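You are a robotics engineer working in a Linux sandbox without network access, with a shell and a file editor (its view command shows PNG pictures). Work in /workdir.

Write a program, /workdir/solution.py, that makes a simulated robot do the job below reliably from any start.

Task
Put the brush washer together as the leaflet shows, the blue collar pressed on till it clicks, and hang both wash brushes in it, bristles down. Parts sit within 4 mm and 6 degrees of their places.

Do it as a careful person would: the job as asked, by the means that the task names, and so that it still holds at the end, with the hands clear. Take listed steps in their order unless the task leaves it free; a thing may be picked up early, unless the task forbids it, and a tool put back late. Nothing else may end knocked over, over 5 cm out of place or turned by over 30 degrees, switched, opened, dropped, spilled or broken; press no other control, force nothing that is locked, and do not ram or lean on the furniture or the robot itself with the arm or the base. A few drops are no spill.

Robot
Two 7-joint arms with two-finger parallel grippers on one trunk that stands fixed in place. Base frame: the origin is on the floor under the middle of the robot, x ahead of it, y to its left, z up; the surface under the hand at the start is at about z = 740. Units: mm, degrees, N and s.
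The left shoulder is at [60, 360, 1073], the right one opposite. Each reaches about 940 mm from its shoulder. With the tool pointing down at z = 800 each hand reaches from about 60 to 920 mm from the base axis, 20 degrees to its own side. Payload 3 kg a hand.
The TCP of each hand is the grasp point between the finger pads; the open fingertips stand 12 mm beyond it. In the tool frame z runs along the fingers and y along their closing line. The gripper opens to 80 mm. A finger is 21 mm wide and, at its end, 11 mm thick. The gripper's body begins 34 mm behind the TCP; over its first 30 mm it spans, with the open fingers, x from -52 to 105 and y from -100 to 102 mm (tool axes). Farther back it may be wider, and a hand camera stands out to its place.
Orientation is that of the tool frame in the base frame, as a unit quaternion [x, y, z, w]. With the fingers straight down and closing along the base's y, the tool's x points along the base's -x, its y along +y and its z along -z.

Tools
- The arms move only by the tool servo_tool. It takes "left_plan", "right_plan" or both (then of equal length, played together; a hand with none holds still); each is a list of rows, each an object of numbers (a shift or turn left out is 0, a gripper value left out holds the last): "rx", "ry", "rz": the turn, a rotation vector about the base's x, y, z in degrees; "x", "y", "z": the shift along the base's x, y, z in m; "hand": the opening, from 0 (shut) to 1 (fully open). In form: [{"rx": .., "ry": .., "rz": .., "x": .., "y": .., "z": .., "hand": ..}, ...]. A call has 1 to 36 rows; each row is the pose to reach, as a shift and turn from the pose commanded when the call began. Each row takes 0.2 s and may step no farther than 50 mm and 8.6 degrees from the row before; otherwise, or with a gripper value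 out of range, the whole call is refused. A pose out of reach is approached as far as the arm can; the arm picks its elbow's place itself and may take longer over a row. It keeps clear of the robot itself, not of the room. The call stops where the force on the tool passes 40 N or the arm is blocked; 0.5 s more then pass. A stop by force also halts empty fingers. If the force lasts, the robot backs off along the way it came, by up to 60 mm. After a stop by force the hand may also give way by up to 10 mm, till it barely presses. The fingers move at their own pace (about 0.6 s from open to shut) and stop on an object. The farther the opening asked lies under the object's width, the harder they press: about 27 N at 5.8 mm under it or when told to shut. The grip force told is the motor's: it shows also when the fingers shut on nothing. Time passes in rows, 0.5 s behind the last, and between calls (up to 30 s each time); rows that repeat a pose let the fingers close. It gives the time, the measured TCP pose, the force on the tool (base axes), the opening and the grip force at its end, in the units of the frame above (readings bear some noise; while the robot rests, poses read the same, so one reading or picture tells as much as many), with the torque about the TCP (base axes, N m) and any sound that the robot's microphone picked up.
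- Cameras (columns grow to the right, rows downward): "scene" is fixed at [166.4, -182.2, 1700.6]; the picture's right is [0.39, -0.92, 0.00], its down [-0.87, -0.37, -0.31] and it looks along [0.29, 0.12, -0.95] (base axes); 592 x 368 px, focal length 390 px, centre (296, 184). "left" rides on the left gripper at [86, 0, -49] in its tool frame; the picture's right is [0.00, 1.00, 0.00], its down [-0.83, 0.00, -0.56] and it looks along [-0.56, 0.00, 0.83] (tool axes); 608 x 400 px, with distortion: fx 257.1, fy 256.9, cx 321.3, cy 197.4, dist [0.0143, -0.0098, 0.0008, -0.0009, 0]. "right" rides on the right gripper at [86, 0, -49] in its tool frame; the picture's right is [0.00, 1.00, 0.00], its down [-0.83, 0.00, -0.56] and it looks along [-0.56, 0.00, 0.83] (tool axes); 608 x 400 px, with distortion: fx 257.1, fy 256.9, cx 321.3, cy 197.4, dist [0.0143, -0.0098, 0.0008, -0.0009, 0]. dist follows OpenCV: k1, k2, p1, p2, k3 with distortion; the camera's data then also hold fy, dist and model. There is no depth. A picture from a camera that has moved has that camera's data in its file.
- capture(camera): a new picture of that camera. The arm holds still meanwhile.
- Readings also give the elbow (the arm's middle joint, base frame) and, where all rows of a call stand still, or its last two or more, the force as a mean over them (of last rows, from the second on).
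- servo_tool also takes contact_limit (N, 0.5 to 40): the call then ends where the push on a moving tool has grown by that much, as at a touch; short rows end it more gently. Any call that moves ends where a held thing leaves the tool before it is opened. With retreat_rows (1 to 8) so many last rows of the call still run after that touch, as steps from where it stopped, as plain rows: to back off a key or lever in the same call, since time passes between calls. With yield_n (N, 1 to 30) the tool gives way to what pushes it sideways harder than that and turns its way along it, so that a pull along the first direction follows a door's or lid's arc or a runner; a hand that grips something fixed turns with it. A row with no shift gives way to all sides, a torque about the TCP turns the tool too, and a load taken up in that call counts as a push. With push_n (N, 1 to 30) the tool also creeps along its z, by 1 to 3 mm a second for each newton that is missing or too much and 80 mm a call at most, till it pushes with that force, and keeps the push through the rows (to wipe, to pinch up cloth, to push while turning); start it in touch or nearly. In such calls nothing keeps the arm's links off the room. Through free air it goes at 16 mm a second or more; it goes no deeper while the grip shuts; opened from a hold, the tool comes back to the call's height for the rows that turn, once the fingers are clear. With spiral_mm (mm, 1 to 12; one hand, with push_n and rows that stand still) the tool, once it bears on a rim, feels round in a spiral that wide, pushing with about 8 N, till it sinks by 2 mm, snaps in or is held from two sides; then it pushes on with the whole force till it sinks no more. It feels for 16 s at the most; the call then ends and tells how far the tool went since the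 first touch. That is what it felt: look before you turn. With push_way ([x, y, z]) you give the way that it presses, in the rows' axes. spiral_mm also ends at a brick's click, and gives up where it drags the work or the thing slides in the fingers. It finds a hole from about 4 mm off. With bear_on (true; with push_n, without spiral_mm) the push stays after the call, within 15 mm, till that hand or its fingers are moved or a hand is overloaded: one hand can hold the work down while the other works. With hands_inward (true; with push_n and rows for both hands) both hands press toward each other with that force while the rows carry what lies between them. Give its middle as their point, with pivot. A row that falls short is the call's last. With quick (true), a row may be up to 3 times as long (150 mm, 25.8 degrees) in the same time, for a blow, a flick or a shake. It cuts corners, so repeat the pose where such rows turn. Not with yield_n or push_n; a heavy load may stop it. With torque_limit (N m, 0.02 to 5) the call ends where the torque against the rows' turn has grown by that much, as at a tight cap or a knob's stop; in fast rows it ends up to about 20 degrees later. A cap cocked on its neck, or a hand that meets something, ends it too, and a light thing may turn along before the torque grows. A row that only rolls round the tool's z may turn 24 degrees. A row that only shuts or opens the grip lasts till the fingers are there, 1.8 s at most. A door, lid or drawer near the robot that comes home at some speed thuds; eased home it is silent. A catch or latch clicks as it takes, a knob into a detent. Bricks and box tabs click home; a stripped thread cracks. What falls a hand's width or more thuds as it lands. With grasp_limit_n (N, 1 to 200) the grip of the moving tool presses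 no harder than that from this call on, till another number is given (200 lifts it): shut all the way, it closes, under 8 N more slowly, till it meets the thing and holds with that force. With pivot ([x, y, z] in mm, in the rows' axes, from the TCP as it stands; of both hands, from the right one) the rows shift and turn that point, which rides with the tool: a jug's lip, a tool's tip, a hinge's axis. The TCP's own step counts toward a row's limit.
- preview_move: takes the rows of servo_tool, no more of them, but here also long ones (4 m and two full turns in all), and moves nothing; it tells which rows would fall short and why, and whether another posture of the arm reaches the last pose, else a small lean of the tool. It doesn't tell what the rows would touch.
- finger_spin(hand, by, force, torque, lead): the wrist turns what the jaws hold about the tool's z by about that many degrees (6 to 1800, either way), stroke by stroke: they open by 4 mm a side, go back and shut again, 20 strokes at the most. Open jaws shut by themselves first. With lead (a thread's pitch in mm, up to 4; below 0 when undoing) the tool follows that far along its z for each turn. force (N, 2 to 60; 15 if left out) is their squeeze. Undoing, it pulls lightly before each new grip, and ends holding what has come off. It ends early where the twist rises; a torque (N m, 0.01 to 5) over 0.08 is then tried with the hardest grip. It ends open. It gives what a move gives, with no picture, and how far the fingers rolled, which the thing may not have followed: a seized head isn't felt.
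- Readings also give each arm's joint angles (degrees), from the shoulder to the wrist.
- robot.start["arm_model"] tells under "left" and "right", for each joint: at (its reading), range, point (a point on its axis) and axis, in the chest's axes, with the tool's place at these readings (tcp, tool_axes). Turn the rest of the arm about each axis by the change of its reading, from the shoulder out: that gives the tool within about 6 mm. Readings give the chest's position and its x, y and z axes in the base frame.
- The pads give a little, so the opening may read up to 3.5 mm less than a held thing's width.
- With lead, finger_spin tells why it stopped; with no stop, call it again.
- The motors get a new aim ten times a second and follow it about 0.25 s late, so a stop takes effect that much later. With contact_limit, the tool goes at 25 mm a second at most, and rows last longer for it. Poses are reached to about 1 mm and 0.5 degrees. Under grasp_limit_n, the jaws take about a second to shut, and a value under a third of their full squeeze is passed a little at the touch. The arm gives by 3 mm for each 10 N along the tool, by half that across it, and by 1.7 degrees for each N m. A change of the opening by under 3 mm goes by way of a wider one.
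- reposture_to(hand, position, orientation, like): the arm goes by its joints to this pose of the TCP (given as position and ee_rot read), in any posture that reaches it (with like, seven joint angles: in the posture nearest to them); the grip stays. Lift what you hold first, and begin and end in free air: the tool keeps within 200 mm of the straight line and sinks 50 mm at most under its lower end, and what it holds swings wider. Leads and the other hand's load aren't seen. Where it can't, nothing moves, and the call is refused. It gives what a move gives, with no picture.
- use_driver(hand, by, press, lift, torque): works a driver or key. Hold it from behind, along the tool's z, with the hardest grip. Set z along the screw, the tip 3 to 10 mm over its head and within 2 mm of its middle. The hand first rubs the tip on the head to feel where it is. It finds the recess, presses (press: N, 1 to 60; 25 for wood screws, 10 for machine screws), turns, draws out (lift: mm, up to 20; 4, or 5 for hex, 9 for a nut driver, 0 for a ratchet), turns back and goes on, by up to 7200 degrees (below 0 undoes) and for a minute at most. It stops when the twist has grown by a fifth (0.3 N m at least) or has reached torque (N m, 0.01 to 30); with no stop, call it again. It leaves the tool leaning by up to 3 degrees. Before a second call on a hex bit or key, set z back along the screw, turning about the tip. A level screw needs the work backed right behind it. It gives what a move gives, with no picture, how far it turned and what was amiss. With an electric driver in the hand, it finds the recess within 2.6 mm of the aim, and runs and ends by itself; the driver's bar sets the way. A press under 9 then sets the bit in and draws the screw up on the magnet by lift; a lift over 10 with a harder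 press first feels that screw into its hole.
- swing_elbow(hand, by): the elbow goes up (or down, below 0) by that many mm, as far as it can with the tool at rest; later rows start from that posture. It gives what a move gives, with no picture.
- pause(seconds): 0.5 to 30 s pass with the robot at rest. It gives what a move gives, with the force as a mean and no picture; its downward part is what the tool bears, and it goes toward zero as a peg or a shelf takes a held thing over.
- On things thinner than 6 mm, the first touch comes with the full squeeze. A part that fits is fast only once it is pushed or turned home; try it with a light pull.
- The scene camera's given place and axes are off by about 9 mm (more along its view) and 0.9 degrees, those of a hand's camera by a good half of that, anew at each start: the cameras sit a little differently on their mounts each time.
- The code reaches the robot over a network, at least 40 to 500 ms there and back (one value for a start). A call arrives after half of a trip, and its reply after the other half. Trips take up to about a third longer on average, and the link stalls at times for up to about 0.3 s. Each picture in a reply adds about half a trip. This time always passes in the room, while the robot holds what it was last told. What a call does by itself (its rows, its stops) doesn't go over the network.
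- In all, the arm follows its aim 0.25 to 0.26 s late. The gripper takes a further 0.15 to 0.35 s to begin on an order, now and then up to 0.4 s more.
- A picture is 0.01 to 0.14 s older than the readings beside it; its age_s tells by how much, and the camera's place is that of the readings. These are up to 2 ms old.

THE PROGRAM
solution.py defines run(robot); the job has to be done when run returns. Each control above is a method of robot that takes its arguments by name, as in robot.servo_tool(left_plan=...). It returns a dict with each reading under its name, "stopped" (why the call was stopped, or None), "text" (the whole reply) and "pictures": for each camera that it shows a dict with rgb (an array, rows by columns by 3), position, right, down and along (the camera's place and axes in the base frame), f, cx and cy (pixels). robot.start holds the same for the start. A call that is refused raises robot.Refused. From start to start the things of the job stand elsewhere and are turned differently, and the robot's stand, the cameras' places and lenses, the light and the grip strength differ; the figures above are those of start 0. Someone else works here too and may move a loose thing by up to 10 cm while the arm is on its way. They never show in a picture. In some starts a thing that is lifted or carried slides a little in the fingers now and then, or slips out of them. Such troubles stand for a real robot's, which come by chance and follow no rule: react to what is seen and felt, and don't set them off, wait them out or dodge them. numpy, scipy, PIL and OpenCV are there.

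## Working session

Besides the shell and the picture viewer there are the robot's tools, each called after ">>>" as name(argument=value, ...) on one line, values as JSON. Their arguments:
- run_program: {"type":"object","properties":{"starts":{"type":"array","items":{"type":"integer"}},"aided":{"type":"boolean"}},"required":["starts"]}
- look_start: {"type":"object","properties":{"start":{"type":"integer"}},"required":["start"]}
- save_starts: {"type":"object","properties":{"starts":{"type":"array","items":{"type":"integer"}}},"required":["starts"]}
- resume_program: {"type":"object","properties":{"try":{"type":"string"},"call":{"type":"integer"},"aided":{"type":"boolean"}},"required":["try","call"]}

Start 0 reads:
clock: 0.0
left_position: [545.5, 104.5, 1051.8]
left_ee_rot: [0.0, 1.0, 0.0, 0.0]
left_force: [-0.6, -0.6, -0.1]
left_torque: [0.02, 0.02, 0.01]
left_finger_gap: 79.8
left_grasp_force: 0.1
left_joint angles: [21.3, 1.3, 6.5, 119.9, -0.2, 58.8, 27.9]
left_elbow: [139.7, 319.7, 1386.8]
right_position: [522.6, -293.0, 1015.0]
right_ee_rot: [0.0, 1.0, 0.0, 0.0]
right_force: [-0.6, 0.6, 0.7]
right_torque: [-0.01, 0.06, 0.03]
right_finger_gap: 79.8
right_grasp_force: 0.0
right_joint angles: [3.6, -9.7, 4.5, 138.4, 1.0, 51.2, 7.5]
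right_elbow: [86.8, -353.5, 1395.5]
chest position: [0.1, -0.0, 1072.9]
chest axes: [[1.0, 0.0004, 0.0], [-0.0004, 1.0, 0.0], [0.0, 0.0, 1.0]]
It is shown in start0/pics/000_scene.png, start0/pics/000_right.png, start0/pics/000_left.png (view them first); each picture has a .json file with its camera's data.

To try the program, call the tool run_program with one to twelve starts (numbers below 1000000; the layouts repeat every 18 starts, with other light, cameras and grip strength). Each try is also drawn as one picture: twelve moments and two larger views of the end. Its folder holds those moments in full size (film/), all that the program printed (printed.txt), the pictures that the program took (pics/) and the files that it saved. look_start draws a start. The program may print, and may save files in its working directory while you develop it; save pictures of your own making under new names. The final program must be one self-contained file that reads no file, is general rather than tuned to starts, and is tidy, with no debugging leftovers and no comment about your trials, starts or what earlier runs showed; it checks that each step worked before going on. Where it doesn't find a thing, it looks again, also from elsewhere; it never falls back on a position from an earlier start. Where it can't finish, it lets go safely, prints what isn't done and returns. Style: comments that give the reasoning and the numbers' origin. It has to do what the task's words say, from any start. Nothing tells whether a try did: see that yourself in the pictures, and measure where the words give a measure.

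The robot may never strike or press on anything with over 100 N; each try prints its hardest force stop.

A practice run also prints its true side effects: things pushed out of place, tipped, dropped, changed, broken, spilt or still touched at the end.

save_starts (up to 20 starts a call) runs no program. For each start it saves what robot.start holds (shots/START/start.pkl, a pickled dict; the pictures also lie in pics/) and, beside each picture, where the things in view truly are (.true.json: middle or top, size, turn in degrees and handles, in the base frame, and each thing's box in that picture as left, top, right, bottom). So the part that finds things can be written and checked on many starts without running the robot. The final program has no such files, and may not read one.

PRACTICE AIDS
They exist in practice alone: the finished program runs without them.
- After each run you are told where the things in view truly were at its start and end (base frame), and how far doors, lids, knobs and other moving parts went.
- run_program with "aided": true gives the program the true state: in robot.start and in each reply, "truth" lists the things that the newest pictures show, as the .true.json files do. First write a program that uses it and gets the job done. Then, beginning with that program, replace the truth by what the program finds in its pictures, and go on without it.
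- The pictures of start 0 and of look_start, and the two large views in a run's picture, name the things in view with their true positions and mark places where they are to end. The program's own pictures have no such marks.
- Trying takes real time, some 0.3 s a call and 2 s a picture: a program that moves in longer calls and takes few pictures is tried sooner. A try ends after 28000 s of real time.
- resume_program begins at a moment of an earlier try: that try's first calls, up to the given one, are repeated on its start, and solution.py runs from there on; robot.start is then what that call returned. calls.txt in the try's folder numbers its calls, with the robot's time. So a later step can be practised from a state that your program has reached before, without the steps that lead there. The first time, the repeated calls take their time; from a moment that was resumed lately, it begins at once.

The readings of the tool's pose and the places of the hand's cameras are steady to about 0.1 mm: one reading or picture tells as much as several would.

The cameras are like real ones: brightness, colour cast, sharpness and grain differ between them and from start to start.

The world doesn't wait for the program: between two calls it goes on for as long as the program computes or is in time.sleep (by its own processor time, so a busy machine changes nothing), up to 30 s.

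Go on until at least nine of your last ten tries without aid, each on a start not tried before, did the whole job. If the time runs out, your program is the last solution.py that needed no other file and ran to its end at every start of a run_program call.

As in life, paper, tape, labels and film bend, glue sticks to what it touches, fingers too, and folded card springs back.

```bash
cd /workdir; ls -laR . | head -50; cat start0/pics/*.json; nproc; free -g; python3 -c "import cv2, scipy, numpy; print(cv2.__version__, scipy.__version__, numpy.__version__)"; pip list 2>/dev/null
```

```text
.:
total 16
drwxr-xr-x  4 agent agent 4096 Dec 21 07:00 .
drwxr-xr-x 22 root  root  4096 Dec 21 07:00 ..
drwxr-xr-x  2 agent agent 4096 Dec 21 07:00 pics
drwxr-xr-x  3 agent agent 4096 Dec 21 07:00 start0

./pics:
total 8
drwxr-xr-x 2 agent agent 4096 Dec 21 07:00 .
drwxr-xr-x 4 agent agent 4096 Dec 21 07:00 ..

./start0:
total 12
drwxr-xr-x 3 agent agent 4096 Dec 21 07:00 .
drwxr-xr-x 4 agent agent 4096 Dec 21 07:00 ..
drwxr-xr-x 2 agent agent 4096 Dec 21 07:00 pics

./start0/pics:
total 904
drwxr-xr-x 2 agent agent   4096 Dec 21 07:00 .
drwxr-xr-x 3 agent agent   4096 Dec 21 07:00 ..
-rw-r--r-- 1 agent agent    272 Jan  1  1970 000_left.json
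-rw-r--r-- 1 agent agent 303517 Jan  1  1970 000_left.png
-rw-r--r-- 1 agent agent    271 Jan  1  1970 000_right.json
-rw-r--r-- 1 agent agent 289614 Jan  1  1970 000_right.png
-rw-r--r-- 1 agent agent    196 Jan  1  1970 000_scene.json
-rw-r--r-- 1 agent agent 305470 Jan  1  1970 000_scene.png
{"position": [459.4, 104.0, 1100.2], "right": [-0.0002, 1.0, -0.0015], "down": [0.8268, 0.001, 0.5624], "along": [0.5624, -0.001, -0.8268], "f": 257.1, "cx": 321.3, "cy": 197.4, "fy": 256.9, "dist": [0.0143, -0.0098, 0.0008, -0.0009, 0], "model": "radial", "age_s": 0.046}{"position": [437.6, -293.4, 1064.2], "right": [0.0, 1.0, -0.0014], "down": [0.8269, 0.0008, 0.5623], "along": [0.5623, -0.0012, -0.8269], "f": 257.1, "cx": 321.3, "cy": 197.4, "fy": 256.9, "dist": [0.0143, -0.0098, 0.0008, -0.0009, 0], "model": "radial", "age_s": 0.037}{"position": [166.4, -182.2, 1700.6], "right": [0.3941, -0.9191, 0.0], "down": [-0.8729, -0.3743, -0.313], "along": [0.2877, 0.1233, -0.9498], "f": 389.7, "cx": 296.0, "cy": 184.0, "age_s": 0.022}2
               total        used        free      shared  buff/cache   available
Mem:               3           0           3           0           0           3
Swap:              0           0           0
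4.12.0 1.16.1 2.3.5
```

View /workdir/start0/pics/000_scene.png

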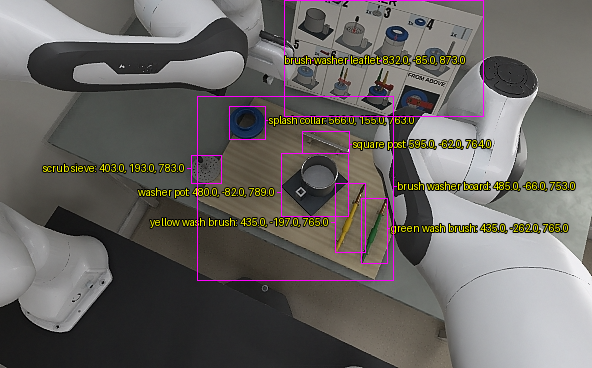

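View /workdir/start0/pics/000_right.png

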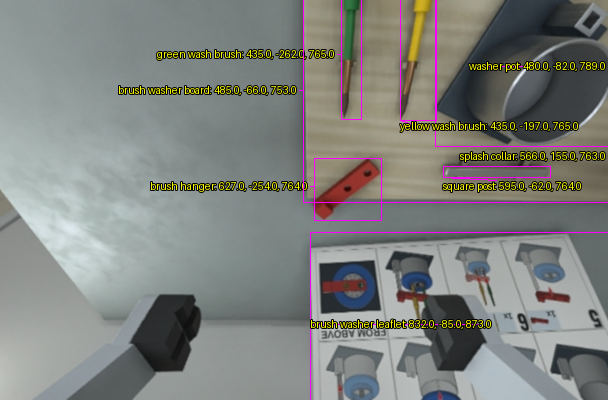

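View /workdir/start0/pics/000_left.png

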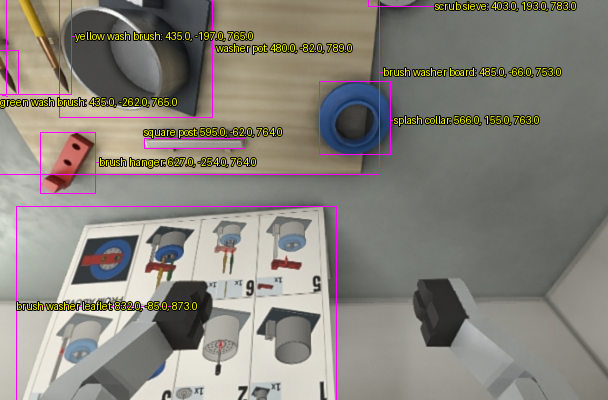

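>>> save_starts(starts=[0,1,2,3,4,5,6,7,8,9,10,11,12,13,14,15,16,17])

```text
shots/0: start.pkl, pics/000_scene.true.json, pics/000_right.true.json, pics/000_left.true.json
shots/1: start.pkl, pics/000_scene.true.json, pics/000_right.true.json, pics/000_left.true.json
shots/2: start.pkl, pics/000_scene.true.json, pics/000_right.true.json, pics/000_left.true.json
shots/3: start.pkl, pics/000_scene.true.json, pics/000_right.true.json, pics/000_left.true.json
shots/4: start.pkl, pics/000_scene.true.json, pics/000_right.true.json, pics/000_left.true.json
shots/5: start.pkl, pics/000_scene.true.json, pics/000_right.true.json, pics/000_left.true.json
shots/6: start.pkl, pics/000_scene.true.json, pics/000_right.true.json, pics/000_left.true.json
shots/7: start.pkl, pics/000_scene.true.json, pics/000_right.true.json, pics/000_left.true.json
shots/8: start.pkl, pics/000_scene.true.json, pics/000_right.true.json, pics/000_left.true.json
shots/9: start.pkl, pics/000_scene.true.json, pics/000_right.true.json, pics/000_left.true.json
shots/10: start.pkl, pics/000_scene.true.json, pics/000_right.true.json, pics/000_left.true.json
shots/11: start.pkl, pics/000_scene.true.json, pics/000_right.true.json, pics/000_left.true.json
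shots/12: start.pkl, pics/000_scene.true.json, pics/000_right.true.json, pics/000_left.true.json
shots/13: start.pkl, pics/000_scene.true.json, pics/000_right.true.json, pics/000_left.true.json
shots/14: start.pkl, pics/000_scene.true.json, pics/000_right.true.json, pics/000_left.true.json
shots/15: start.pkl, pics/000_scene.true.json, pics/000_right.true.json, pics/000_left.true.json
shots/16: start.pkl, pics/000_scene.true.json, pics/000_right.true.json, pics/000_left.true.json
shots/17: start.pkl, pics/000_scene.true.json, pics/000_right.true.json, pics/000_left.true.json
```

>>> look_start(start=1)

```text
clock: 0.0
left_position: [435.2, 309.6, 1036.6]
left_ee_rot: [0.0, 1.0, 0.0, 0.0]
left_force: [0.2, 0.1, 0.4]
left_torque: [0.0, 0.0, 0.02]
left_finger_gap: 80.0
left_grasp_force: 0.2
left_joint angles: [4.1, -27.7, 3.5, 151.8, 2.0, 55.8, 6.1]
left_elbow: [-12.5, 360.1, 1390.5]
right_position: [517.6, -172.7, 1055.9]
right_ee_rot: [0.0, 1.0, 0.0, 0.0]
right_force: [-0.2, -0.4, -0.1]
right_torque: [0.0, 0.0, 0.01]
right_finger_gap: 80.5
right_grasp_force: 0.0
right_joint angles: [16.1, -8.1, 6.0, 130.3, 1.0, 57.8, 21.5]
right_elbow: [91.8, -341.9, 1395.3]
chest position: [0.1, -0.0, 1073.1]
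chest axes: [[1.0, 0.0, 0.0], [0.0, 1.0, 0.0], [0.0, 0.0, 1.0]]
pictures: runs/002_start1/pics/000_scene.png, runs/002_start1/pics/000_right.png, runs/002_start1/pics/000_left.png
```

```bash
cd /workdir; ls -R shots/0; cat shots/0/pics/000_scene.true.json; echo; cat shots/0/pics/000_right.true.json; echo; python3 -c "
import pickle
d=pickle.load(open('shots/0/start.pkl','rb'))
for k,v in d.items():
    if k=='pictures':
        for c,p in v.items(): print(c,{a:(b if a!='rgb' else b.shape) for a,b in p.items()})
    else: print(k,':',v)
"
```

```text
shots/0:
pics
start.pkl

shots/0/pics:
000_left.json
000_left.png
000_left.true.json
000_right.json
000_right.png
000_right.true.json
000_scene.json
000_scene.png
000_scene.true.json
{"time_s": 0.0, "things": [{"name": "washer pot", "centre": [480.0, -82.0, 789.0], "size": [133.0, 110.0, 76.0], "yaw": 158.0, "tilt": 0, "foot_top_z": [751.0, 827.0], "box": [281, 153, 348, 216]}, {"name": "scrub sieve", "centre": [403.0, 193.0, 783.0], "size": [77.0, 77.0, 85.0], "yaw": -23.0, "tilt": 1, "foot_top_z": [740.0, 826.0], "box": [191, 155, 221, 183]}, {"name": "square post", "centre": [595.0, -62.0, 764.0], "size": [10.0, 10.0, 131.0], "yaw": 101.0, "tilt": 90, "foot_top_z": [759.0, 769.0], "box": [302, 131, 349, 153]}, {"name": "brush hanger", "centre": [627.0, -254.0, 764.0], "size": [99.0, 24.0, 26.0], "yaw": -46.0, "tilt": 0, "foot_top_z": [751.0, 777.0]}, {"name": "green wash brush", "centre": [435.0, -262.0, 765.0], "size": [14.0, 14.0, 189.0], "yaw": -90.0, "tilt": 90, "foot_top_z": [757.0, 774.0], "box": [361, 198, 387, 263]}, {"name": "yellow wash brush", "centre": [435.0, -197.0, 765.0], "size": [14.0, 14.0, 189.0], "yaw": -90.0, "tilt": 90, "foot_top_z": [757.0, 774.0], "box": [335, 183, 365, 252]}, {"name": "splash collar",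 "centre": [566.0, 155.0, 763.0], "size": [96.0, 96.0, 25.0], "yaw": -107.0, "tilt": 0, "foot_top_z": [751.0, 776.0], "box": [229, 106, 265, 139]}, {"name": "brush washer board", "centre": [485.0, -66.0, 753.0], "size": [480.0, 330.0, 25.0], "yaw": -90.0, "tilt": 0, "foot_top_z": [740.0, 765.0], "box": [197, 96, 393, 280]}, {"name": "brush washer leaflet", "centre": [832.0, -85.0, 873.0], "size": [420.0, 193.0, 265.0], "yaw": -85.0, "tilt": 0, "foot_top_z": [740.0, 1005.0], "box": [284, 0, 483, 116]}]}
{"time_s": 0.0, "things": [{"name": "washer pot", "centre": [480.0, -82.0, 789.0], "size": [133.0, 110.0, 76.0], "yaw": 158.0, "tilt": 0, "foot_top_z": [751.0, 827.0], "box": [435, -16, 616, 146]}, {"name": "scrub sieve", "centre": [403.0, 193.0, 783.0], "size": [77.0, 77.0, 85.0], "yaw": -23.0, "tilt": 1, "foot_top_z": [740.0, 826.0]}, {"name": "square post", "centre": [595.0, -62.0, 764.0], "size": [10.0, 10.0, 131.0], "yaw": 101.0, "tilt": 90, "foot_top_z": [759.0, 769.0], "box": [443, 166, 550, 177]}, {"name": "brush hanger", "centre": [627.0, -254.0, 764.0], "size": [99.0, 24.0, 26.0], "yaw": -46.0, "tilt": 0, "foot_top_z": [751.0, 777.0], "box": [314, 158, 381, 220]}, {"name": "green wash brush", "centre": [435.0, -262.0, 765.0], "size": [14.0, 14.0, 189.0], "yaw": -90.0, "tilt": 90, "foot_top_z": [757.0, 774.0], "box": [341, -16, 361, 119]}, {"name": "yellow wash brush", "centre": [435.0, -197.0, 765.0], "size": [14.0, 14.0, 189.0], "yaw": -90.0, "tilt": 90, "foot_top_z": [757.0, 774.0], "box": [400, -16, 436, 120]}, {"name": "splash collar", "centre": [566.0, 155.0, 763.0], "size": [96.0, 96.0, 25.0], "yaw": -107.0, "tilt": 0, "foot_top_z": [751.0, 776.0], "box": [620, 130, 646, 184]}, {"name": "brush washer board", "centre": [485.0, -66.0, 753.0], "size": [480.0,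 330.0, 25.0], "yaw": -90.0, "tilt": 0, "foot_top_z": [740.0, 765.0], "box": [303, -16, 646, 202]}, {"name": "brush washer leaflet", "centre": [832.0, -85.0, 873.0], "size": [420.0, 193.0, 265.0], "yaw": -85.0, "tilt": 0, "foot_top_z": [740.0, 1005.0], "box": [310, 232, 646, 412]}]}
stopped : None
text : clock: 0.0
left_position: [545.5, 104.5, 1051.8]
left_ee_rot: [0.0, 1.0, 0.0, 0.0]
left_force: [-0.6, -0.6, -0.1]
left_torque: [0.02, 0.02, 0.01]
left_finger_gap: 79.8
left_grasp_force: 0.1
left_joint angles: [21.3, 1.3, 6.5, 119.9, -0.2, 58.8, 27.9]
left_elbow: [139.7, 319.7, 1386.8]
right_position: [522.6, -293.0, 1015.0]
right_ee_rot: [0.0, 1.0, 0.0, 0.0]
right_force: [-0.6, 0.6, 0.7]
right_torque: [-0.01, 0.06, 0.03]
right_finger_gap: 79.8
right_grasp_force: 0.0
right_joint angles: [3.6, -9.7, 4.5, 138.4, 1.0, 51.2, 7.5]
right_elbow: [86.8, -353.5, 1395.5]
chest position: [0.1, -0.0, 1072.9]
chest axes: [[1.0, 0.0004, 0.0], [-0.0004, 1.0, 0.0], [0.0, 0.0, 1.0]]
clock : 0.0
left_position : [545.5, 104.5, 1051.8]
left_ee_rot : [0.0, 1.0, 0.0, 0.0]
left_force : [-0.6, -0.6, -0.1]
left_torque : [0.02, 0.02, 0.01]
left_finger_gap : 79.8
left_grasp_force : 0.1
left_joint angles : [21.3, 1.3, 6.5, 119.9, -0.2, 58.8, 27.9]
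left_elbow : [139.7, 319.7, 1386.8]
right_position : [522.6, -293.0, 1015.0]
right_ee_rot : [0.0, 1.0, 0.0, 0.0]
right_force : [-0.6, 0.6, 0.7]
right_torque : [-0.01, 0.06, 0.03]
right_finger_gap : 79.8
right_grasp_force : 0.0
right_joint angles : [3.6, -9.7, 4.5, 138.4, 1.0, 51.2, 7.5]
right_elbow : [86.8, -353.5, 1395.5]
chest position : [0.1, -0.0, 1072.9]
chest axes : [[1.0, 0.0004, 0.0], [-0.0004, 1.0, 0.0], [0.0, 0.0, 1.0]]
scene {'position': array([ 166.4, -182.2, 1700.6]), 'right': array([ 0.3941, -0.9191,  0.    ]), 'down': array([-0.8729, -0.3743, -0.313 ]), 'along': array([ 0.2877,  0.1233, -0.9498]), 'f': 389.7, 'cx': 296.0, 'cy': 184.0, 'age_s': 0.022, 'rgb': (368, 592, 3)}
right {'position': array([ 437.6, -293.4, 1064.2]), 'right': array([ 0.    ,  1.    , -0.0014]), 'down': array([8.269e-01, 8.000e-04, 5.623e-01]), 'along': array([ 0.5623, -0.0012, -0.8269]), 'f': 257.1, 'cx': 321.3, 'cy': 197.4, 'fy': 256.9, 'dist': array([ 0.0143, -0.0098,  0.0008, -0.0009,  0.    ]), 'model': 'radial', 'age_s': 0.037, 'rgb': (400, 608, 3)}
left {'position': array([ 459.4,  104. , 1100.2]), 'right': array([-2.0e-04,  1.0e+00, -1.5e-03]), 'down': array([0.8268, 0.001 , 0.5624]), 'along': array([ 0.5624, -0.001 , -0.8268]), 'f': 257.1, 'cx': 321.3, 'cy': 197.4, 'fy': 256.9, 'dist': array([ 0.0143, -0.0098,  0.0008, -0.0009,  0.    ]), 'model': 'radial', 'age_s': 0.046, 'rgb': (400, 608, 3)}
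arm_model : {'left': {'at': [21.34, 1.3, 6.46, 119.92, -0.17, 58.79, 27.91], 'range': [[-164.0, 164.0], [-99.0, 99.0], [-164.0, 164.0], [6.0, 174.0], [-164.0, 164.0], [-33.0, 179.0], [-209.0, 119.0]], 'point': [[60.0, 360.0, 0.0], [60.0, 360.0, 0.0], [66.7, 357.4, 315.9], [139.6, 318.9, 314.1], [467.8, 145.5, 185.7], [467.8, 145.5, 185.7], [545.6, 104.4, 78.7]], 'axis': [[0.0, 0.0, -1.0], [0.3639, 0.9314, 0.0], [-0.0211, 0.0082, -0.9997], [0.4664, 0.8846, -0.0025], [-0.756, 0.4001, 0.5181], [0.4678, 0.8838, 0.0], [0.0, 0.0, 1.0]], 'slides': [False, False, False, False, False, False, False], 'tcp': [545.6, 104.4, -21.3], 'tool_axes': [[-1.0, -0.0004, 0.0], [-0.0004, 1.0, 0.0], [0.0, 0.0, -1.0]]}, 'right': {'at': [3.61, -9.68, 4.54, 138.43, 0.98, 51.23, 7.45], 'range': [[-164.0, 164.0], [-99.0, 99.0], [-164.0, 164.0], [6.0, 174.0], [-164.0, 164.0], [-33.0, 179.0], [-209.0, 119.0]], 'point': [[60.0, -360.0, 0.0], [60.0, -360.0, 0.0], [7.0, -363.3, 311.5], [87.5, -351.7, 325.3], [435.4, -304.7, 149.1], [435.4, -304.7, 149.1], [522.6, -293.2, 42.1]], 'axis': [[0.0, 0.0, 1.0], [-0.0629, 0.998, 0.0], [-0.1678, -0.0106, 0.9858], [-0.1406, 0.99, -0.0133], [0.773, 0.1014, -0.6263], [-0.13, 0.9915, 0.0], [0.0, 0.0, -1.0]], 'slides': [False, False, False, False, False, False, False], 'tcp': [522.6, -293.2, -57.9], 'tool_axes': [[-1.0, -0.0003, 0.0], [-0.0003, 1.0, 0.0], [0.0, 0.0, -1.0]]}}
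```

View /workdir/runs/002_start1/pics/000_scene.png

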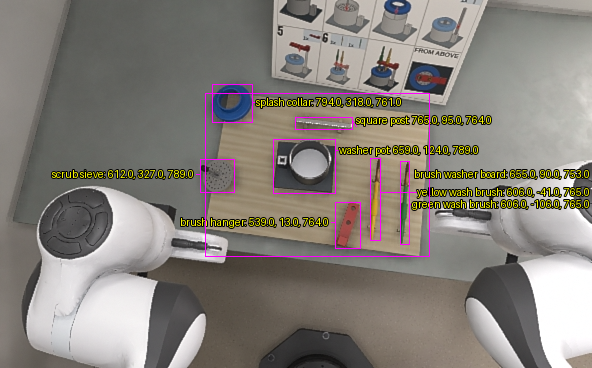

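```bash
cd /workdir; mkdir -p dev; cat > dev/mont.py <<'E'
import pickle, json, numpy as np, cv2
ims=[]
for s in range(18):
    d=pickle.load(open(f'shots/{s}/start.pkl','rb'))
    im=d['pictures']['scene']['rgb'].copy()
    cv2.putText(im,str(s),(5,25),0,0.8,(255,255,0),2)
    ims.append(im)
    t=json.load(open(f'shots/{s}/pics/000_scene.true.json'))['things']
    print(s,'L',d['left_position'],'R',d['right_position'],'cam',d['pictures']['scene']['position'],d['pictures']['scene']['f'], d['chest position'], im.shape, d['pictures']['left']['rgb'].shape,d['pictures']['left']['f'])
    for x in t: print('    ',x['name'],x['centre'],x['size'],x['yaw'],x['tilt'],x['foot_top_z'])
for k in range(2):
    rows=[np.hstack(ims[k*9+i*3:k*9+i*3+3]) for i in range(3)]
    cv2.imwrite(f'dev/mont{k}.png',np.vstack(rows)[:,:,::-1])
E
python3 dev/mont.py
```

```text
0 L [545.5, 104.5, 1051.8] R [522.6, -293.0, 1015.0] cam [ 166.4 -182.2 1700.6] 389.7 [0.1, -0.0, 1072.9] (368, 592, 3) (400, 608, 3) 257.1
     washer pot [480.0, -82.0, 789.0] [133.0, 110.0, 76.0] 158.0 0 [751.0, 827.0]
     scrub sieve [403.0, 193.0, 783.0] [77.0, 77.0, 85.0] -23.0 1 [740.0, 826.0]
     square post [595.0, -62.0, 764.0] [10.0, 10.0, 131.0] 101.0 90 [759.0, 769.0]
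     brush hanger [627.0, -254.0, 764.0] [99.0, 24.0, 26.0] -46.0 0 [751.0, 777.0]
     green wash brush [435.0, -262.0, 765.0] [14.0, 14.0, 189.0] -90.0 90 [757.0, 774.0]
     yellow wash brush [435.0, -197.0, 765.0] [14.0, 14.0, 189.0] -90.0 90 [757.0, 774.0]
     splash collar [566.0, 155.0, 763.0] [96.0, 96.0, 25.0] -107.0 0 [751.0, 776.0]
     brush washer board [485.0, -66.0, 753.0] [480.0, 330.0, 25.0] -90.0 0 [740.0, 765.0]
     brush washer leaflet [832.0, -85.0, 873.0] [420.0, 193.0, 265.0] -85.0 0 [740.0, 1005.0]
1 L [435.2, 309.6, 1036.6] R [517.6, -172.7, 1055.9] cam [ 411.8   78.7 1725.6] 433.6 [0.1, -0.0, 1073.1] (368, 592, 3) (400, 608, 3) 257.1
     washer pot [659.0, 124.0, 789.0] [133.0, 110.0, 76.0] 92.0 0 [751.0, 827.0]
     scrub sieve [612.0, 327.0, 789.0] [77.0, 77.0, 85.0] 94.0 16 [737.0, 840.0]
     square post [765.0, 95.0, 764.0] [10.0, 10.0, 131.0] -94.0 90 [759.0, 769.0]
     brush hanger [539.0, 13.0, 764.0] [99.0, 24.0, 26.0] 168.0 0 [751.0, 777.0]
     green wash brush [606.0, -106.0, 765.0] [14.0, 14.0, 189.0] -90.0 90 [757.0, 774.0]
     yellow wash brush [606.0, -41.0, 765.0] [14.0, 14.0, 189.0] -90.0 90 [757.0, 774.0]
     splash collar [794.0, 318.0, 761.0] [96.0, 96.0, 25.0] -34.0 10 [740.0, 782.0]
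     brush washer board [655.0, 90.0, 753.0] [480.0, 330.0, 25.0] -90.0 0 [740.0, 765.0]
2 L [575.5, 235.3, 1070.3] R [540.6, -264.2, 1029.0] cam [ 157.6  -85.8 1732.7] 428.1 [0.0, 0.1, 1073.0] (368, 592, 3) (400, 608, 3) 257.1
     washer pot [435.0, -13.0, 789.0] [133.0, 110.0, 76.0] -30.0 0 [751.0, 827.0]
     scrub sieve [479.0, 200.0, 793.0] [77.0, 77.0, 85.0] 123.0 0 [751.0, 836.0]
     square post [660.0, 5.0, 764.0] [10.0, 10.0, 131.0] -13.0 90 [759.0, 769.0]
     brush hanger [504.0, -287.0, 759.0] [99.0, 24.0, 26.0] -73.0 7 [740.0, 778.0]
     green wash brush [504.0, -199.0, 765.0] [14.0, 14.0, 189.0] -89.0 90 [757.0, 774.0]
     yellow wash brush [503.0, -134.0, 765.0] [14.0, 14.0, 189.0] -89.0 90 [757.0, 774.0]
     splash collar [642.0, 255.0, 761.0] [96.0, 96.0, 25.0] 132.0 10 [736.0, 785.0]
     brush washer board [550.0, -2.0, 753.0] [480.0, 330.0, 25.0] -89.0 0 [740.0, 765.0]
     brush washer leaflet [870.0, 84.0, 873.0] [420.0, 193.0, 265.0] -99.0 0 [740.0, 1005.0]
3 L [483.8, 261.3, 1107.0] R [511.6, -149.2, 1018.0] cam [ 408.   290.5 1748.4] 505.5 [0.0, 0.1, 1073.1] (368, 592, 3) (400, 608, 3) 257.1
     washer pot [657.0, 103.0, 789.0] [133.0, 110.0, 76.0] 98.0 0 [751.0, 827.0]
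     scrub sieve [493.0, 206.0, 789.0] [77.0, 77.0, 85.0] -163.0 16 [737.0, 840.0]
     square post [764.0, 120.0, 764.0] [10.0, 10.0, 131.0] 101.0 90 [759.0, 769.0]
     brush hanger [605.0, -189.0, 753.0] [99.0, 24.0, 26.0] -28.0 0 [740.0, 766.0]
     green wash brush [601.0, -78.0, 765.0] [14.0, 14.0, 189.0] -91.0 90 [757.0, 774.0]
     yellow wash brush [603.0, -13.0, 765.0] [14.0, 14.0, 189.0] -91.0 90 [757.0, 774.0]
     splash collar [789.0, 361.0, 760.0] [96.0, 96.0, 25.0] -77.0 10 [737.0, 784.0]
     brush washer board [654.0, 117.0, 753.0] [480.0, 330.0, 25.0] -91.0 0 [740.0, 765.0]
4 L [435.1, 292.6, 1018.4] R [657.5, -176.6, 1009.4] cam [ 177.5   13.1 2073.5] 505.5 [-0.1, -0.0, 1073.0] (368, 592, 3) (400, 608, 3) 257.1
     washer pot [475.0, 87.0, 789.0] [133.0, 110.0, 76.0] -17.0 0 [751.0, 827.0]
     scrub sieve [440.0, 278.0, 789.0] [77.0, 77.0, 85.0] -33.0 16 [734.0, 844.0]
     square post [706.0, 83.0, 764.0] [10.0, 10.0, 131.0] -6.0 90 [759.0, 769.0]
     brush hanger [723.0, -57.0, 764.0] [99.0, 24.0, 26.0] 138.0 0 [751.0, 777.0]
     green wash brush [538.0, -110.0, 765.0] [14.0, 14.0, 189.0] -93.0 90 [757.0, 774.0]
     yellow wash brush [541.0, -45.0, 765.0] [14.0, 14.0, 189.0] -93.0 90 [757.0, 774.0]
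     splash collar [701.0, 303.0, 763.0] [96.0, 96.0, 25.0] -156.0 0 [751.0, 776.0]
     brush washer leaflet [916.0, -18.0, 873.0] [420.0, 193.0, 265.0] -97.0 0 [740.0, 1005.0]
     brush washer board [596.0, 83.0, 753.0] [480.0, 330.0, 25.0] -93.0 0 [740.0, 765.0]
5 L [543.4, 414.2, 1073.0] R [577.2, -172.0, 1102.9] cam [ 323.7  167.5 1718.4] 409.7 [0.1, -0.1, 1073.0] (368, 592, 3) (400, 608, 3) 257.1
     washer pot [521.0, 91.0, 789.0] [133.0, 110.0, 76.0] -66.0 0 [751.0, 827.0]
     scrub sieve [419.0, 306.0, 785.0] [77.0, 77.0, 85.0] -149.0 16 [730.0, 840.0]
     square post [702.0, 83.0, 764.0] [10.0, 10.0, 131.0] -10.0 90 [759.0, 769.0]
     brush hanger [793.0, 26.0, 753.0] [99.0, 24.0, 26.0] -86.0 0 [740.0, 766.0]
     green wash brush [541.0, -117.0, 765.0] [14.0, 14.0, 189.0] -90.0 90 [757.0, 774.0]
     yellow wash brush [542.0, -52.0, 765.0] [14.0, 14.0, 189.0] -90.0 90 [757.0, 774.0]
     splash collar [703.0, 332.0, 761.0] [96.0, 96.0, 25.0] 65.0 11 [737.0, 785.0]
     brush washer board [592.0, 78.0, 753.0] [480.0, 330.0, 25.0] -90.0 0 [740.0, 765.0]
6 L [576.6, 241.8, 1070.3] R [540.2, -194.8, 1011.8] cam [ -205.4 -1609.7  1973.6] 505.5 [0.2, 0.1, 1072.9] (368, 592, 3) (400, 608, 3) 257.1
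     washer pot [561.0, 23.0, 789.0] [133.0, 110.0, 76.0] 12.0 0 [751.0, 827.0]
     scrub sieve [569.0, 201.0, 793.0] [77.0, 77.0, 85.0] 66.0 0 [751.0, 836.0]
     square post [765.0, -5.0, 764.0] [10.0, 10.0, 131.0] -19.0 90 [759.0, 769.0]
     brush hanger [578.0, -301.0, 753.0] [99.0, 24.0, 26.0] 49.0 0 [740.0, 766.0]
     green wash brush [606.0, -205.0, 765.0] [14.0, 14.0, 189.0] -90.0 90 [757.0, 774.0]
     yellow wash brush [606.0, -140.0, 765.0] [14.0, 14.0, 189.0] -90.0 90 [757.0, 774.0]
     splash collar [783.0, 214.0, 762.0] [96.0, 96.0, 25.0] 104.0 12 [736.0, 789.0]
     brush washer board [655.0, -10.0, 753.0] [480.0, 330.0, 25.0] -90.0 0 [740.0, 765.0]
7 L [447.8, 397.6, 1102.9] R [508.1, -122.2, 1095.2] cam [ 239.    77.8 1758.6] 395.9 [0.2, 0.2, 1072.9] (368, 592, 3) (400, 608, 3) 257.1
     washer pot [419.0, 100.0, 789.0] [133.0, 110.0, 76.0] -166.0 0 [751.0, 827.0]
     scrub sieve [463.0, 384.0, 785.0] [77.0, 77.0, 85.0] 133.0 16 [730.0, 840.0]
     square post [656.0, 134.0, 764.0] [10.0, 10.0, 131.0] 7.0 90 [759.0, 769.0]
     brush hanger [722.0, -60.0, 753.0] [99.0, 24.0, 26.0] -92.0 0 [740.0, 766.0]
     green wash brush [494.0, -65.0, 765.0] [14.0, 14.0, 189.0] -91.0 90 [757.0, 774.0]
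     yellow wash brush [495.0, 0.0, 765.0] [14.0, 14.0, 189.0] -91.0 90 [757.0, 774.0]
     splash collar [590.0, 345.0, 763.0] [96.0, 96.0, 25.0] -113.0 0 [751.0, 776.0]
     brush washer board [546.0, 130.0, 753.0] [480.0, 330.0, 25.0] -91.0 0 [740.0, 765.0]
8 L [594.3, 350.7, 1078.4] R [583.0, -152.3, 1042.1] cam [ 153.1  132.6 1683.4] 374.6 [-0.0, -0.1, 1073.1] (368, 592, 3) (400, 608, 3) 257.1
     washer pot [501.0, 44.0, 789.0] [133.0, 110.0, 76.0] -75.0 0 [751.0, 827.0]
     scrub sieve [326.0, -33.0, 785.0] [77.0, 77.0, 85.0] -16.0 16 [734.0, 836.0]
     square post [615.0, 30.0, 764.0] [10.0, 10.0, 131.0] -65.0 90 [759.0, 769.0]
     brush hanger [678.0, 89.0, 762.0] [99.0, 24.0, 26.0] 127.0 14 [740.0, 784.0]
     green wash brush [460.0, -175.0, 765.0] [14.0, 14.0, 189.0] -89.0 90 [757.0, 774.0]
     yellow wash brush [459.0, -110.0, 765.0] [14.0, 14.0, 189.0] -89.0 90 [757.0, 774.0]
     splash collar [425.0, 246.0, 763.0] [96.0, 96.0, 25.0] -127.0 0 [751.0, 776.0]
     brush washer board [505.0, 22.0, 753.0] [480.0, 330.0, 25.0] -89.0 0 [740.0, 765.0]
     brush washer leaflet [851.0, 80.0, 873.0] [420.0, 193.0, 265.0] -91.0 0 [740.0, 1005.0]
9 L [476.9, 324.6, 1038.6] R [518.2, -111.5, 1108.2] cam [ 283.2   83.6 1755.7] 421.3 [0.0, 0.1, 1073.1] (368, 592, 3) (400, 608, 3) 257.1
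     washer pot [463.0, 98.0, 789.0] [133.0, 110.0, 76.0] -101.0 0 [751.0, 827.0]
     scrub sieve [417.0, 266.0, 793.0] [77.0, 77.0, 85.0] 145.0 0 [751.0, 836.0]
     square post [662.0, 68.0, 764.0] [10.0, 10.0, 131.0] -20.0 90 [759.0, 769.0]
     brush hanger [597.0, 83.0, 764.0] [99.0, 24.0, 26.0] 43.0 0 [751.0, 777.0]
     green wash brush [500.0, -131.0, 765.0] [14.0, 14.0, 189.0] -91.0 90 [757.0, 774.0]
     yellow wash brush [501.0, -66.0, 765.0] [14.0, 14.0, 189.0] -91.0 90 [757.0, 774.0]
     splash collar [621.0, 309.0, 763.0] [96.0, 96.0, 25.0] 50.0 13 [736.0, 789.0]
     brush washer board [552.0, 64.0, 753.0] [480.0, 330.0, 25.0] -91.0 0 [740.0, 765.0]
10 L [538.6, 269.5, 1095.7] R [608.9, -256.3, 1075.8] cam [ 369.4  -65.8 1706. ] 363.0 [-0.0, 0.2, 1073.1] (368, 592, 3) (400, 608, 3) 257.1
     washer pot [573.0, 64.0, 789.0] [133.0, 110.0, 76.0] -7.0 0 [751.0, 827.0]
     scrub sieve [533.0, 221.0, 793.0] [77.0, 77.0, 85.0] 135.0 0 [751.0, 836.0]
     square post [701.0, 33.0, 764.0] [10.0, 10.0, 131.0] -48.0 90 [759.0, 769.0]
     brush hanger [735.0, -98.0, 764.0] [99.0, 24.0, 26.0] -134.0 0 [751.0, 777.0]
     green wash brush [549.0, -173.0, 765.0] [14.0, 14.0, 189.0] -88.0 90 [757.0, 774.0]
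     yellow wash brush [546.0, -108.0, 765.0] [14.0, 14.0, 189.0] -88.0 90 [757.0, 774.0]
     splash collar [693.0, 225.0, 763.0] [96.0, 96.0, 25.0] 18.0 0 [751.0, 776.0]
     brush washer board [591.0, 24.0, 753.0] [480.0, 330.0, 25.0] -88.0 0 [740.0, 765.0]
11 L [519.1, 187.3, 1058.4] R [584.8, -259.2, 1008.1] cam [  44.1 -657.4 1119.1] 505.5 [-0.0, -0.1, 1072.9] (368, 592, 3) (400, 608, 3) 257.1
     washer pot [570.0, -42.0, 789.0] [133.0, 110.0, 76.0] 85.0 0 [751.0, 827.0]
     scrub sieve [400.0, 134.0, 789.0] [77.0, 77.0, 85.0] -42.0 15 [734.0, 844.0]
     square post [663.0, -6.0, 764.0] [10.0, 10.0, 131.0] 120.0 90 [759.0, 769.0]
     brush hanger [661.0, -262.0, 762.0] [99.0, 24.0, 26.0] -36.0 14 [740.0, 783.0]
     green wash brush [497.0, -201.0, 765.0] [14.0, 14.0, 189.0] -92.0 90 [757.0, 774.0]
     yellow wash brush [499.0, -136.0, 765.0] [14.0, 14.0, 189.0] -92.0 90 [757.0, 774.0]
     splash collar [677.0, 240.0, 761.0] [96.0, 96.0, 25.0] -25.0 11 [737.0, 786.0]
     brush washer board [553.0, -7.0, 753.0] [480.0, 330.0, 25.0] -92.0 0 [740.0, 765.0]
     brush washer leaflet [880.0, -2.0, 873.0] [420.0, 193.0, 265.0] -84.0 0 [740.0, 1005.0]
12 L [490.3, 336.0, 1003.1] R [595.7, -121.1, 1033.3] cam [ 376.7   39.7 1736.4] 374.3 [-0.0, 0.0, 1072.9] (368, 592, 3) (400, 608, 3) 257.1
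     washer pot [542.0, 151.0, 789.0] [133.0, 110.0, 76.0] 132.0 0 [751.0, 827.0]
     scrub sieve [474.0, 381.0, 789.0] [77.0, 77.0, 85.0] -2.0 16 [734.0, 844.0]
     square post [656.0, 144.0, 764.0] [10.0, 10.0, 131.0] -98.0 90 [759.0, 769.0]
     brush hanger [658.0, -35.0, 764.0] [99.0, 24.0, 26.0] 55.0 0 [751.0, 777.0]
     green wash brush [497.0, -57.0, 765.0] [14.0, 14.0, 189.0] -90.0 90 [757.0, 774.0]
     yellow wash brush [497.0, 8.0, 765.0] [14.0, 14.0, 189.0] -90.0 90 [757.0, 774.0]
     splash collar [632.0, 366.0, 763.0] [96.0, 96.0, 25.0] -23.0 0 [751.0, 776.0]
     brush washer board [546.0, 139.0, 753.0] [480.0, 330.0, 25.0] -90.0 0 [740.0, 765.0]
     brush washer leaflet [863.0, 67.0, 873.0] [420.0, 193.0, 265.0] -93.0 0 [740.0, 1005.0]
13 L [601.5, 316.0, 1017.8] R [642.9, -124.3, 1109.6] cam [ 245.5  136.8 1727.5] 475.8 [-0.0, -0.1, 1072.9] (368, 592, 3) (400, 608, 3) 257.1
     washer pot [442.0, 88.0, 789.0] [133.0, 110.0, 76.0] 86.0 0 [751.0, 827.0]
     scrub sieve [383.0, 250.0, 790.0] [77.0, 77.0, 85.0] -95.0 14 [736.0, 843.0]
     square post [658.0, 82.0, 764.0] [10.0, 10.0, 131.0] -16.0 90 [759.0, 769.0]
     brush hanger [636.0, -188.0, 753.0] [99.0, 24.0, 26.0] 2.0 0 [740.0, 766.0]
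     green wash brush [504.0, -123.0, 765.0] [14.0, 14.0, 189.0] -88.0 90 [757.0, 774.0]
     yellow wash brush [502.0, -59.0, 765.0] [14.0, 14.0, 189.0] -88.0 90 [757.0, 774.0]
     splash collar [690.0, 306.0, 760.0] [96.0, 96.0, 25.0] 108.0 10 [737.0, 784.0]
     brush washer board [548.0, 74.0, 753.0] [480.0, 330.0, 25.0] -88.0 0 [740.0, 765.0]
     brush washer leaflet [888.0, 28.0, 873.0] [420.0, 193.0, 265.0] -90.0 0 [740.0, 1005.0]
14 L [603.9, 311.9, 1002.5] R [590.2, -239.5, 1070.3] cam [ 246.   -64.3 1702.7] 405.1 [0.0, -0.0, 1072.9] (368, 592, 3) (400, 608, 3) 257.1
     washer pot [509.0, 47.0, 789.0] [133.0, 110.0, 76.0] -50.0 0 [751.0, 827.0]
     scrub sieve [581.0, 297.0, 790.0] [77.0, 77.0, 85.0] -122.0 14 [736.0, 843.0]
     square post [713.0, 57.0, 764.0] [10.0, 10.0, 131.0] 0.0 90 [759.0, 769.0]
     brush hanger [595.0, -175.0, 764.0] [99.0, 24.0, 26.0] 3.0 0 [751.0, 777.0]
     green wash brush [537.0, -129.0, 765.0] [14.0, 14.0, 189.0] -95.0 90 [757.0, 774.0]
     yellow wash brush [542.0, -64.0, 765.0] [14.0, 14.0, 189.0] -95.0 90 [757.0, 774.0]
     splash collar [742.0, 205.0, 763.0] [96.0, 96.0, 25.0] 131.0 0 [751.0, 776.0]
     brush washer board [603.0, 62.0, 753.0] [480.0, 330.0, 25.0] -95.0 0 [740.0, 765.0]
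15 L [475.4, 268.1, 1014.1] R [486.5, -171.4, 1059.2] cam [ 464.4  150.9 1773.8] 425.7 [0.0, 0.0, 1073.2] (368, 592, 3) (400, 608, 3) 257.1
     washer pot [549.0, 38.0, 789.0] [133.0, 110.0, 76.0] -95.0 0 [751.0, 827.0]
     scrub sieve [629.0, 277.0, 785.0] [77.0, 77.0, 85.0] -87.0 16 [734.0, 836.0]
     square post [743.0, 17.0, 764.0] [10.0, 10.0, 131.0] -15.0 90 [759.0, 769.0]
     brush hanger [675.0, -3.0, 764.0] [99.0, 24.0, 26.0] -67.0 0 [751.0, 777.0]
     green wash brush [586.0, -185.0, 765.0] [14.0, 14.0, 189.0] -90.0 90 [757.0, 774.0]
     yellow wash brush [585.0, -120.0, 765.0] [14.0, 14.0, 189.0] -90.0 90 [757.0, 774.0]
     splash collar [775.0, 183.0, 763.0] [96.0, 96.0, 25.0] 23.0 0 [751.0, 776.0]
     brush washer board [633.0, 11.0, 753.0] [480.0, 330.0, 25.0] -90.0 0 [740.0, 765.0]
16 L [602.3, 229.1, 1036.0] R [519.8, -182.1, 1008.6] cam [   79.5 -1690.6  1990.4] 505.5 [0.0, 0.1, 1073.1] (368, 592, 3) (400, 608, 3) 257.1
     washer pot [605.0, 11.0, 789.0] [133.0, 110.0, 76.0] 41.0 0 [751.0, 827.0]
     scrub sieve [547.0, 184.0, 793.0] [77.0, 77.0, 85.0] -156.0 0 [751.0, 836.0]
     square post [715.0, -20.0, 764.0] [10.0, 10.0, 131.0] -85.0 90 [759.0, 769.0]
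     brush hanger [770.0, -144.0, 761.0] [99.0, 24.0, 26.0] -81.0 21 [740.0, 782.0]
     green wash brush [539.0, -206.0, 765.0] [14.0, 14.0, 189.0] -95.0 90 [757.0, 774.0]
     yellow wash brush [545.0, -142.0, 765.0] [14.0, 14.0, 189.0] -95.0 90 [757.0, 774.0]
     splash collar [668.0, 245.0, 760.0] [96.0, 96.0, 25.0] -95.0 9 [740.0, 779.0]
     brush washer board [605.0, -16.0, 753.0] [480.0, 330.0, 25.0] -95.0 0 [740.0, 765.0]
     brush washer leaflet [925.0, 5.0, 873.0] [420.0, 193.0, 265.0] -84.0 0 [740.0, 1005.0]
17 L [629.3, 267.5, 1073.0] R [556.8, -177.3, 1079.3] cam [ 395.4   32.6 1728.7] 378.3 [0.1, -0.1, 1073.0] (368, 592, 3) (400, 608, 3) 257.1
     washer pot [562.0, 20.0, 789.0] [133.0, 110.0, 76.0] -168.0 0 [751.0, 827.0]
     scrub sieve [404.0, 132.0, 783.0] [77.0, 77.0, 85.0] 1.0 37 [726.0, 840.0]
     square post [700.0, 58.0, 764.0] [10.0, 10.0, 131.0] 54.0 90 [759.0, 769.0]
     brush hanger [723.0, -135.0, 764.0] [99.0, 24.0, 26.0] 93.0 0 [751.0, 777.0]
     green wash brush [536.0, -139.0, 765.0] [14.0, 14.0, 189.0] -91.0 90 [757.0, 774.0]
     yellow wash brush [537.0, -74.0, 765.0] [14.0, 14.0, 189.0] -91.0 90 [757.0, 774.0]
     splash collar [707.0, 271.0, 763.0] [96.0, 96.0, 25.0] -17.0 0 [751.0, 776.0]
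     brush washer leaflet [909.0, 143.0, 873.0] [420.0, 193.0, 265.0] -84.0 0 [740.0, 1005.0]
     brush washer board [590.0, 55.0, 753.0] [480.0, 330.0, 25.0] -91.0 0 [740.0, 765.0]
```

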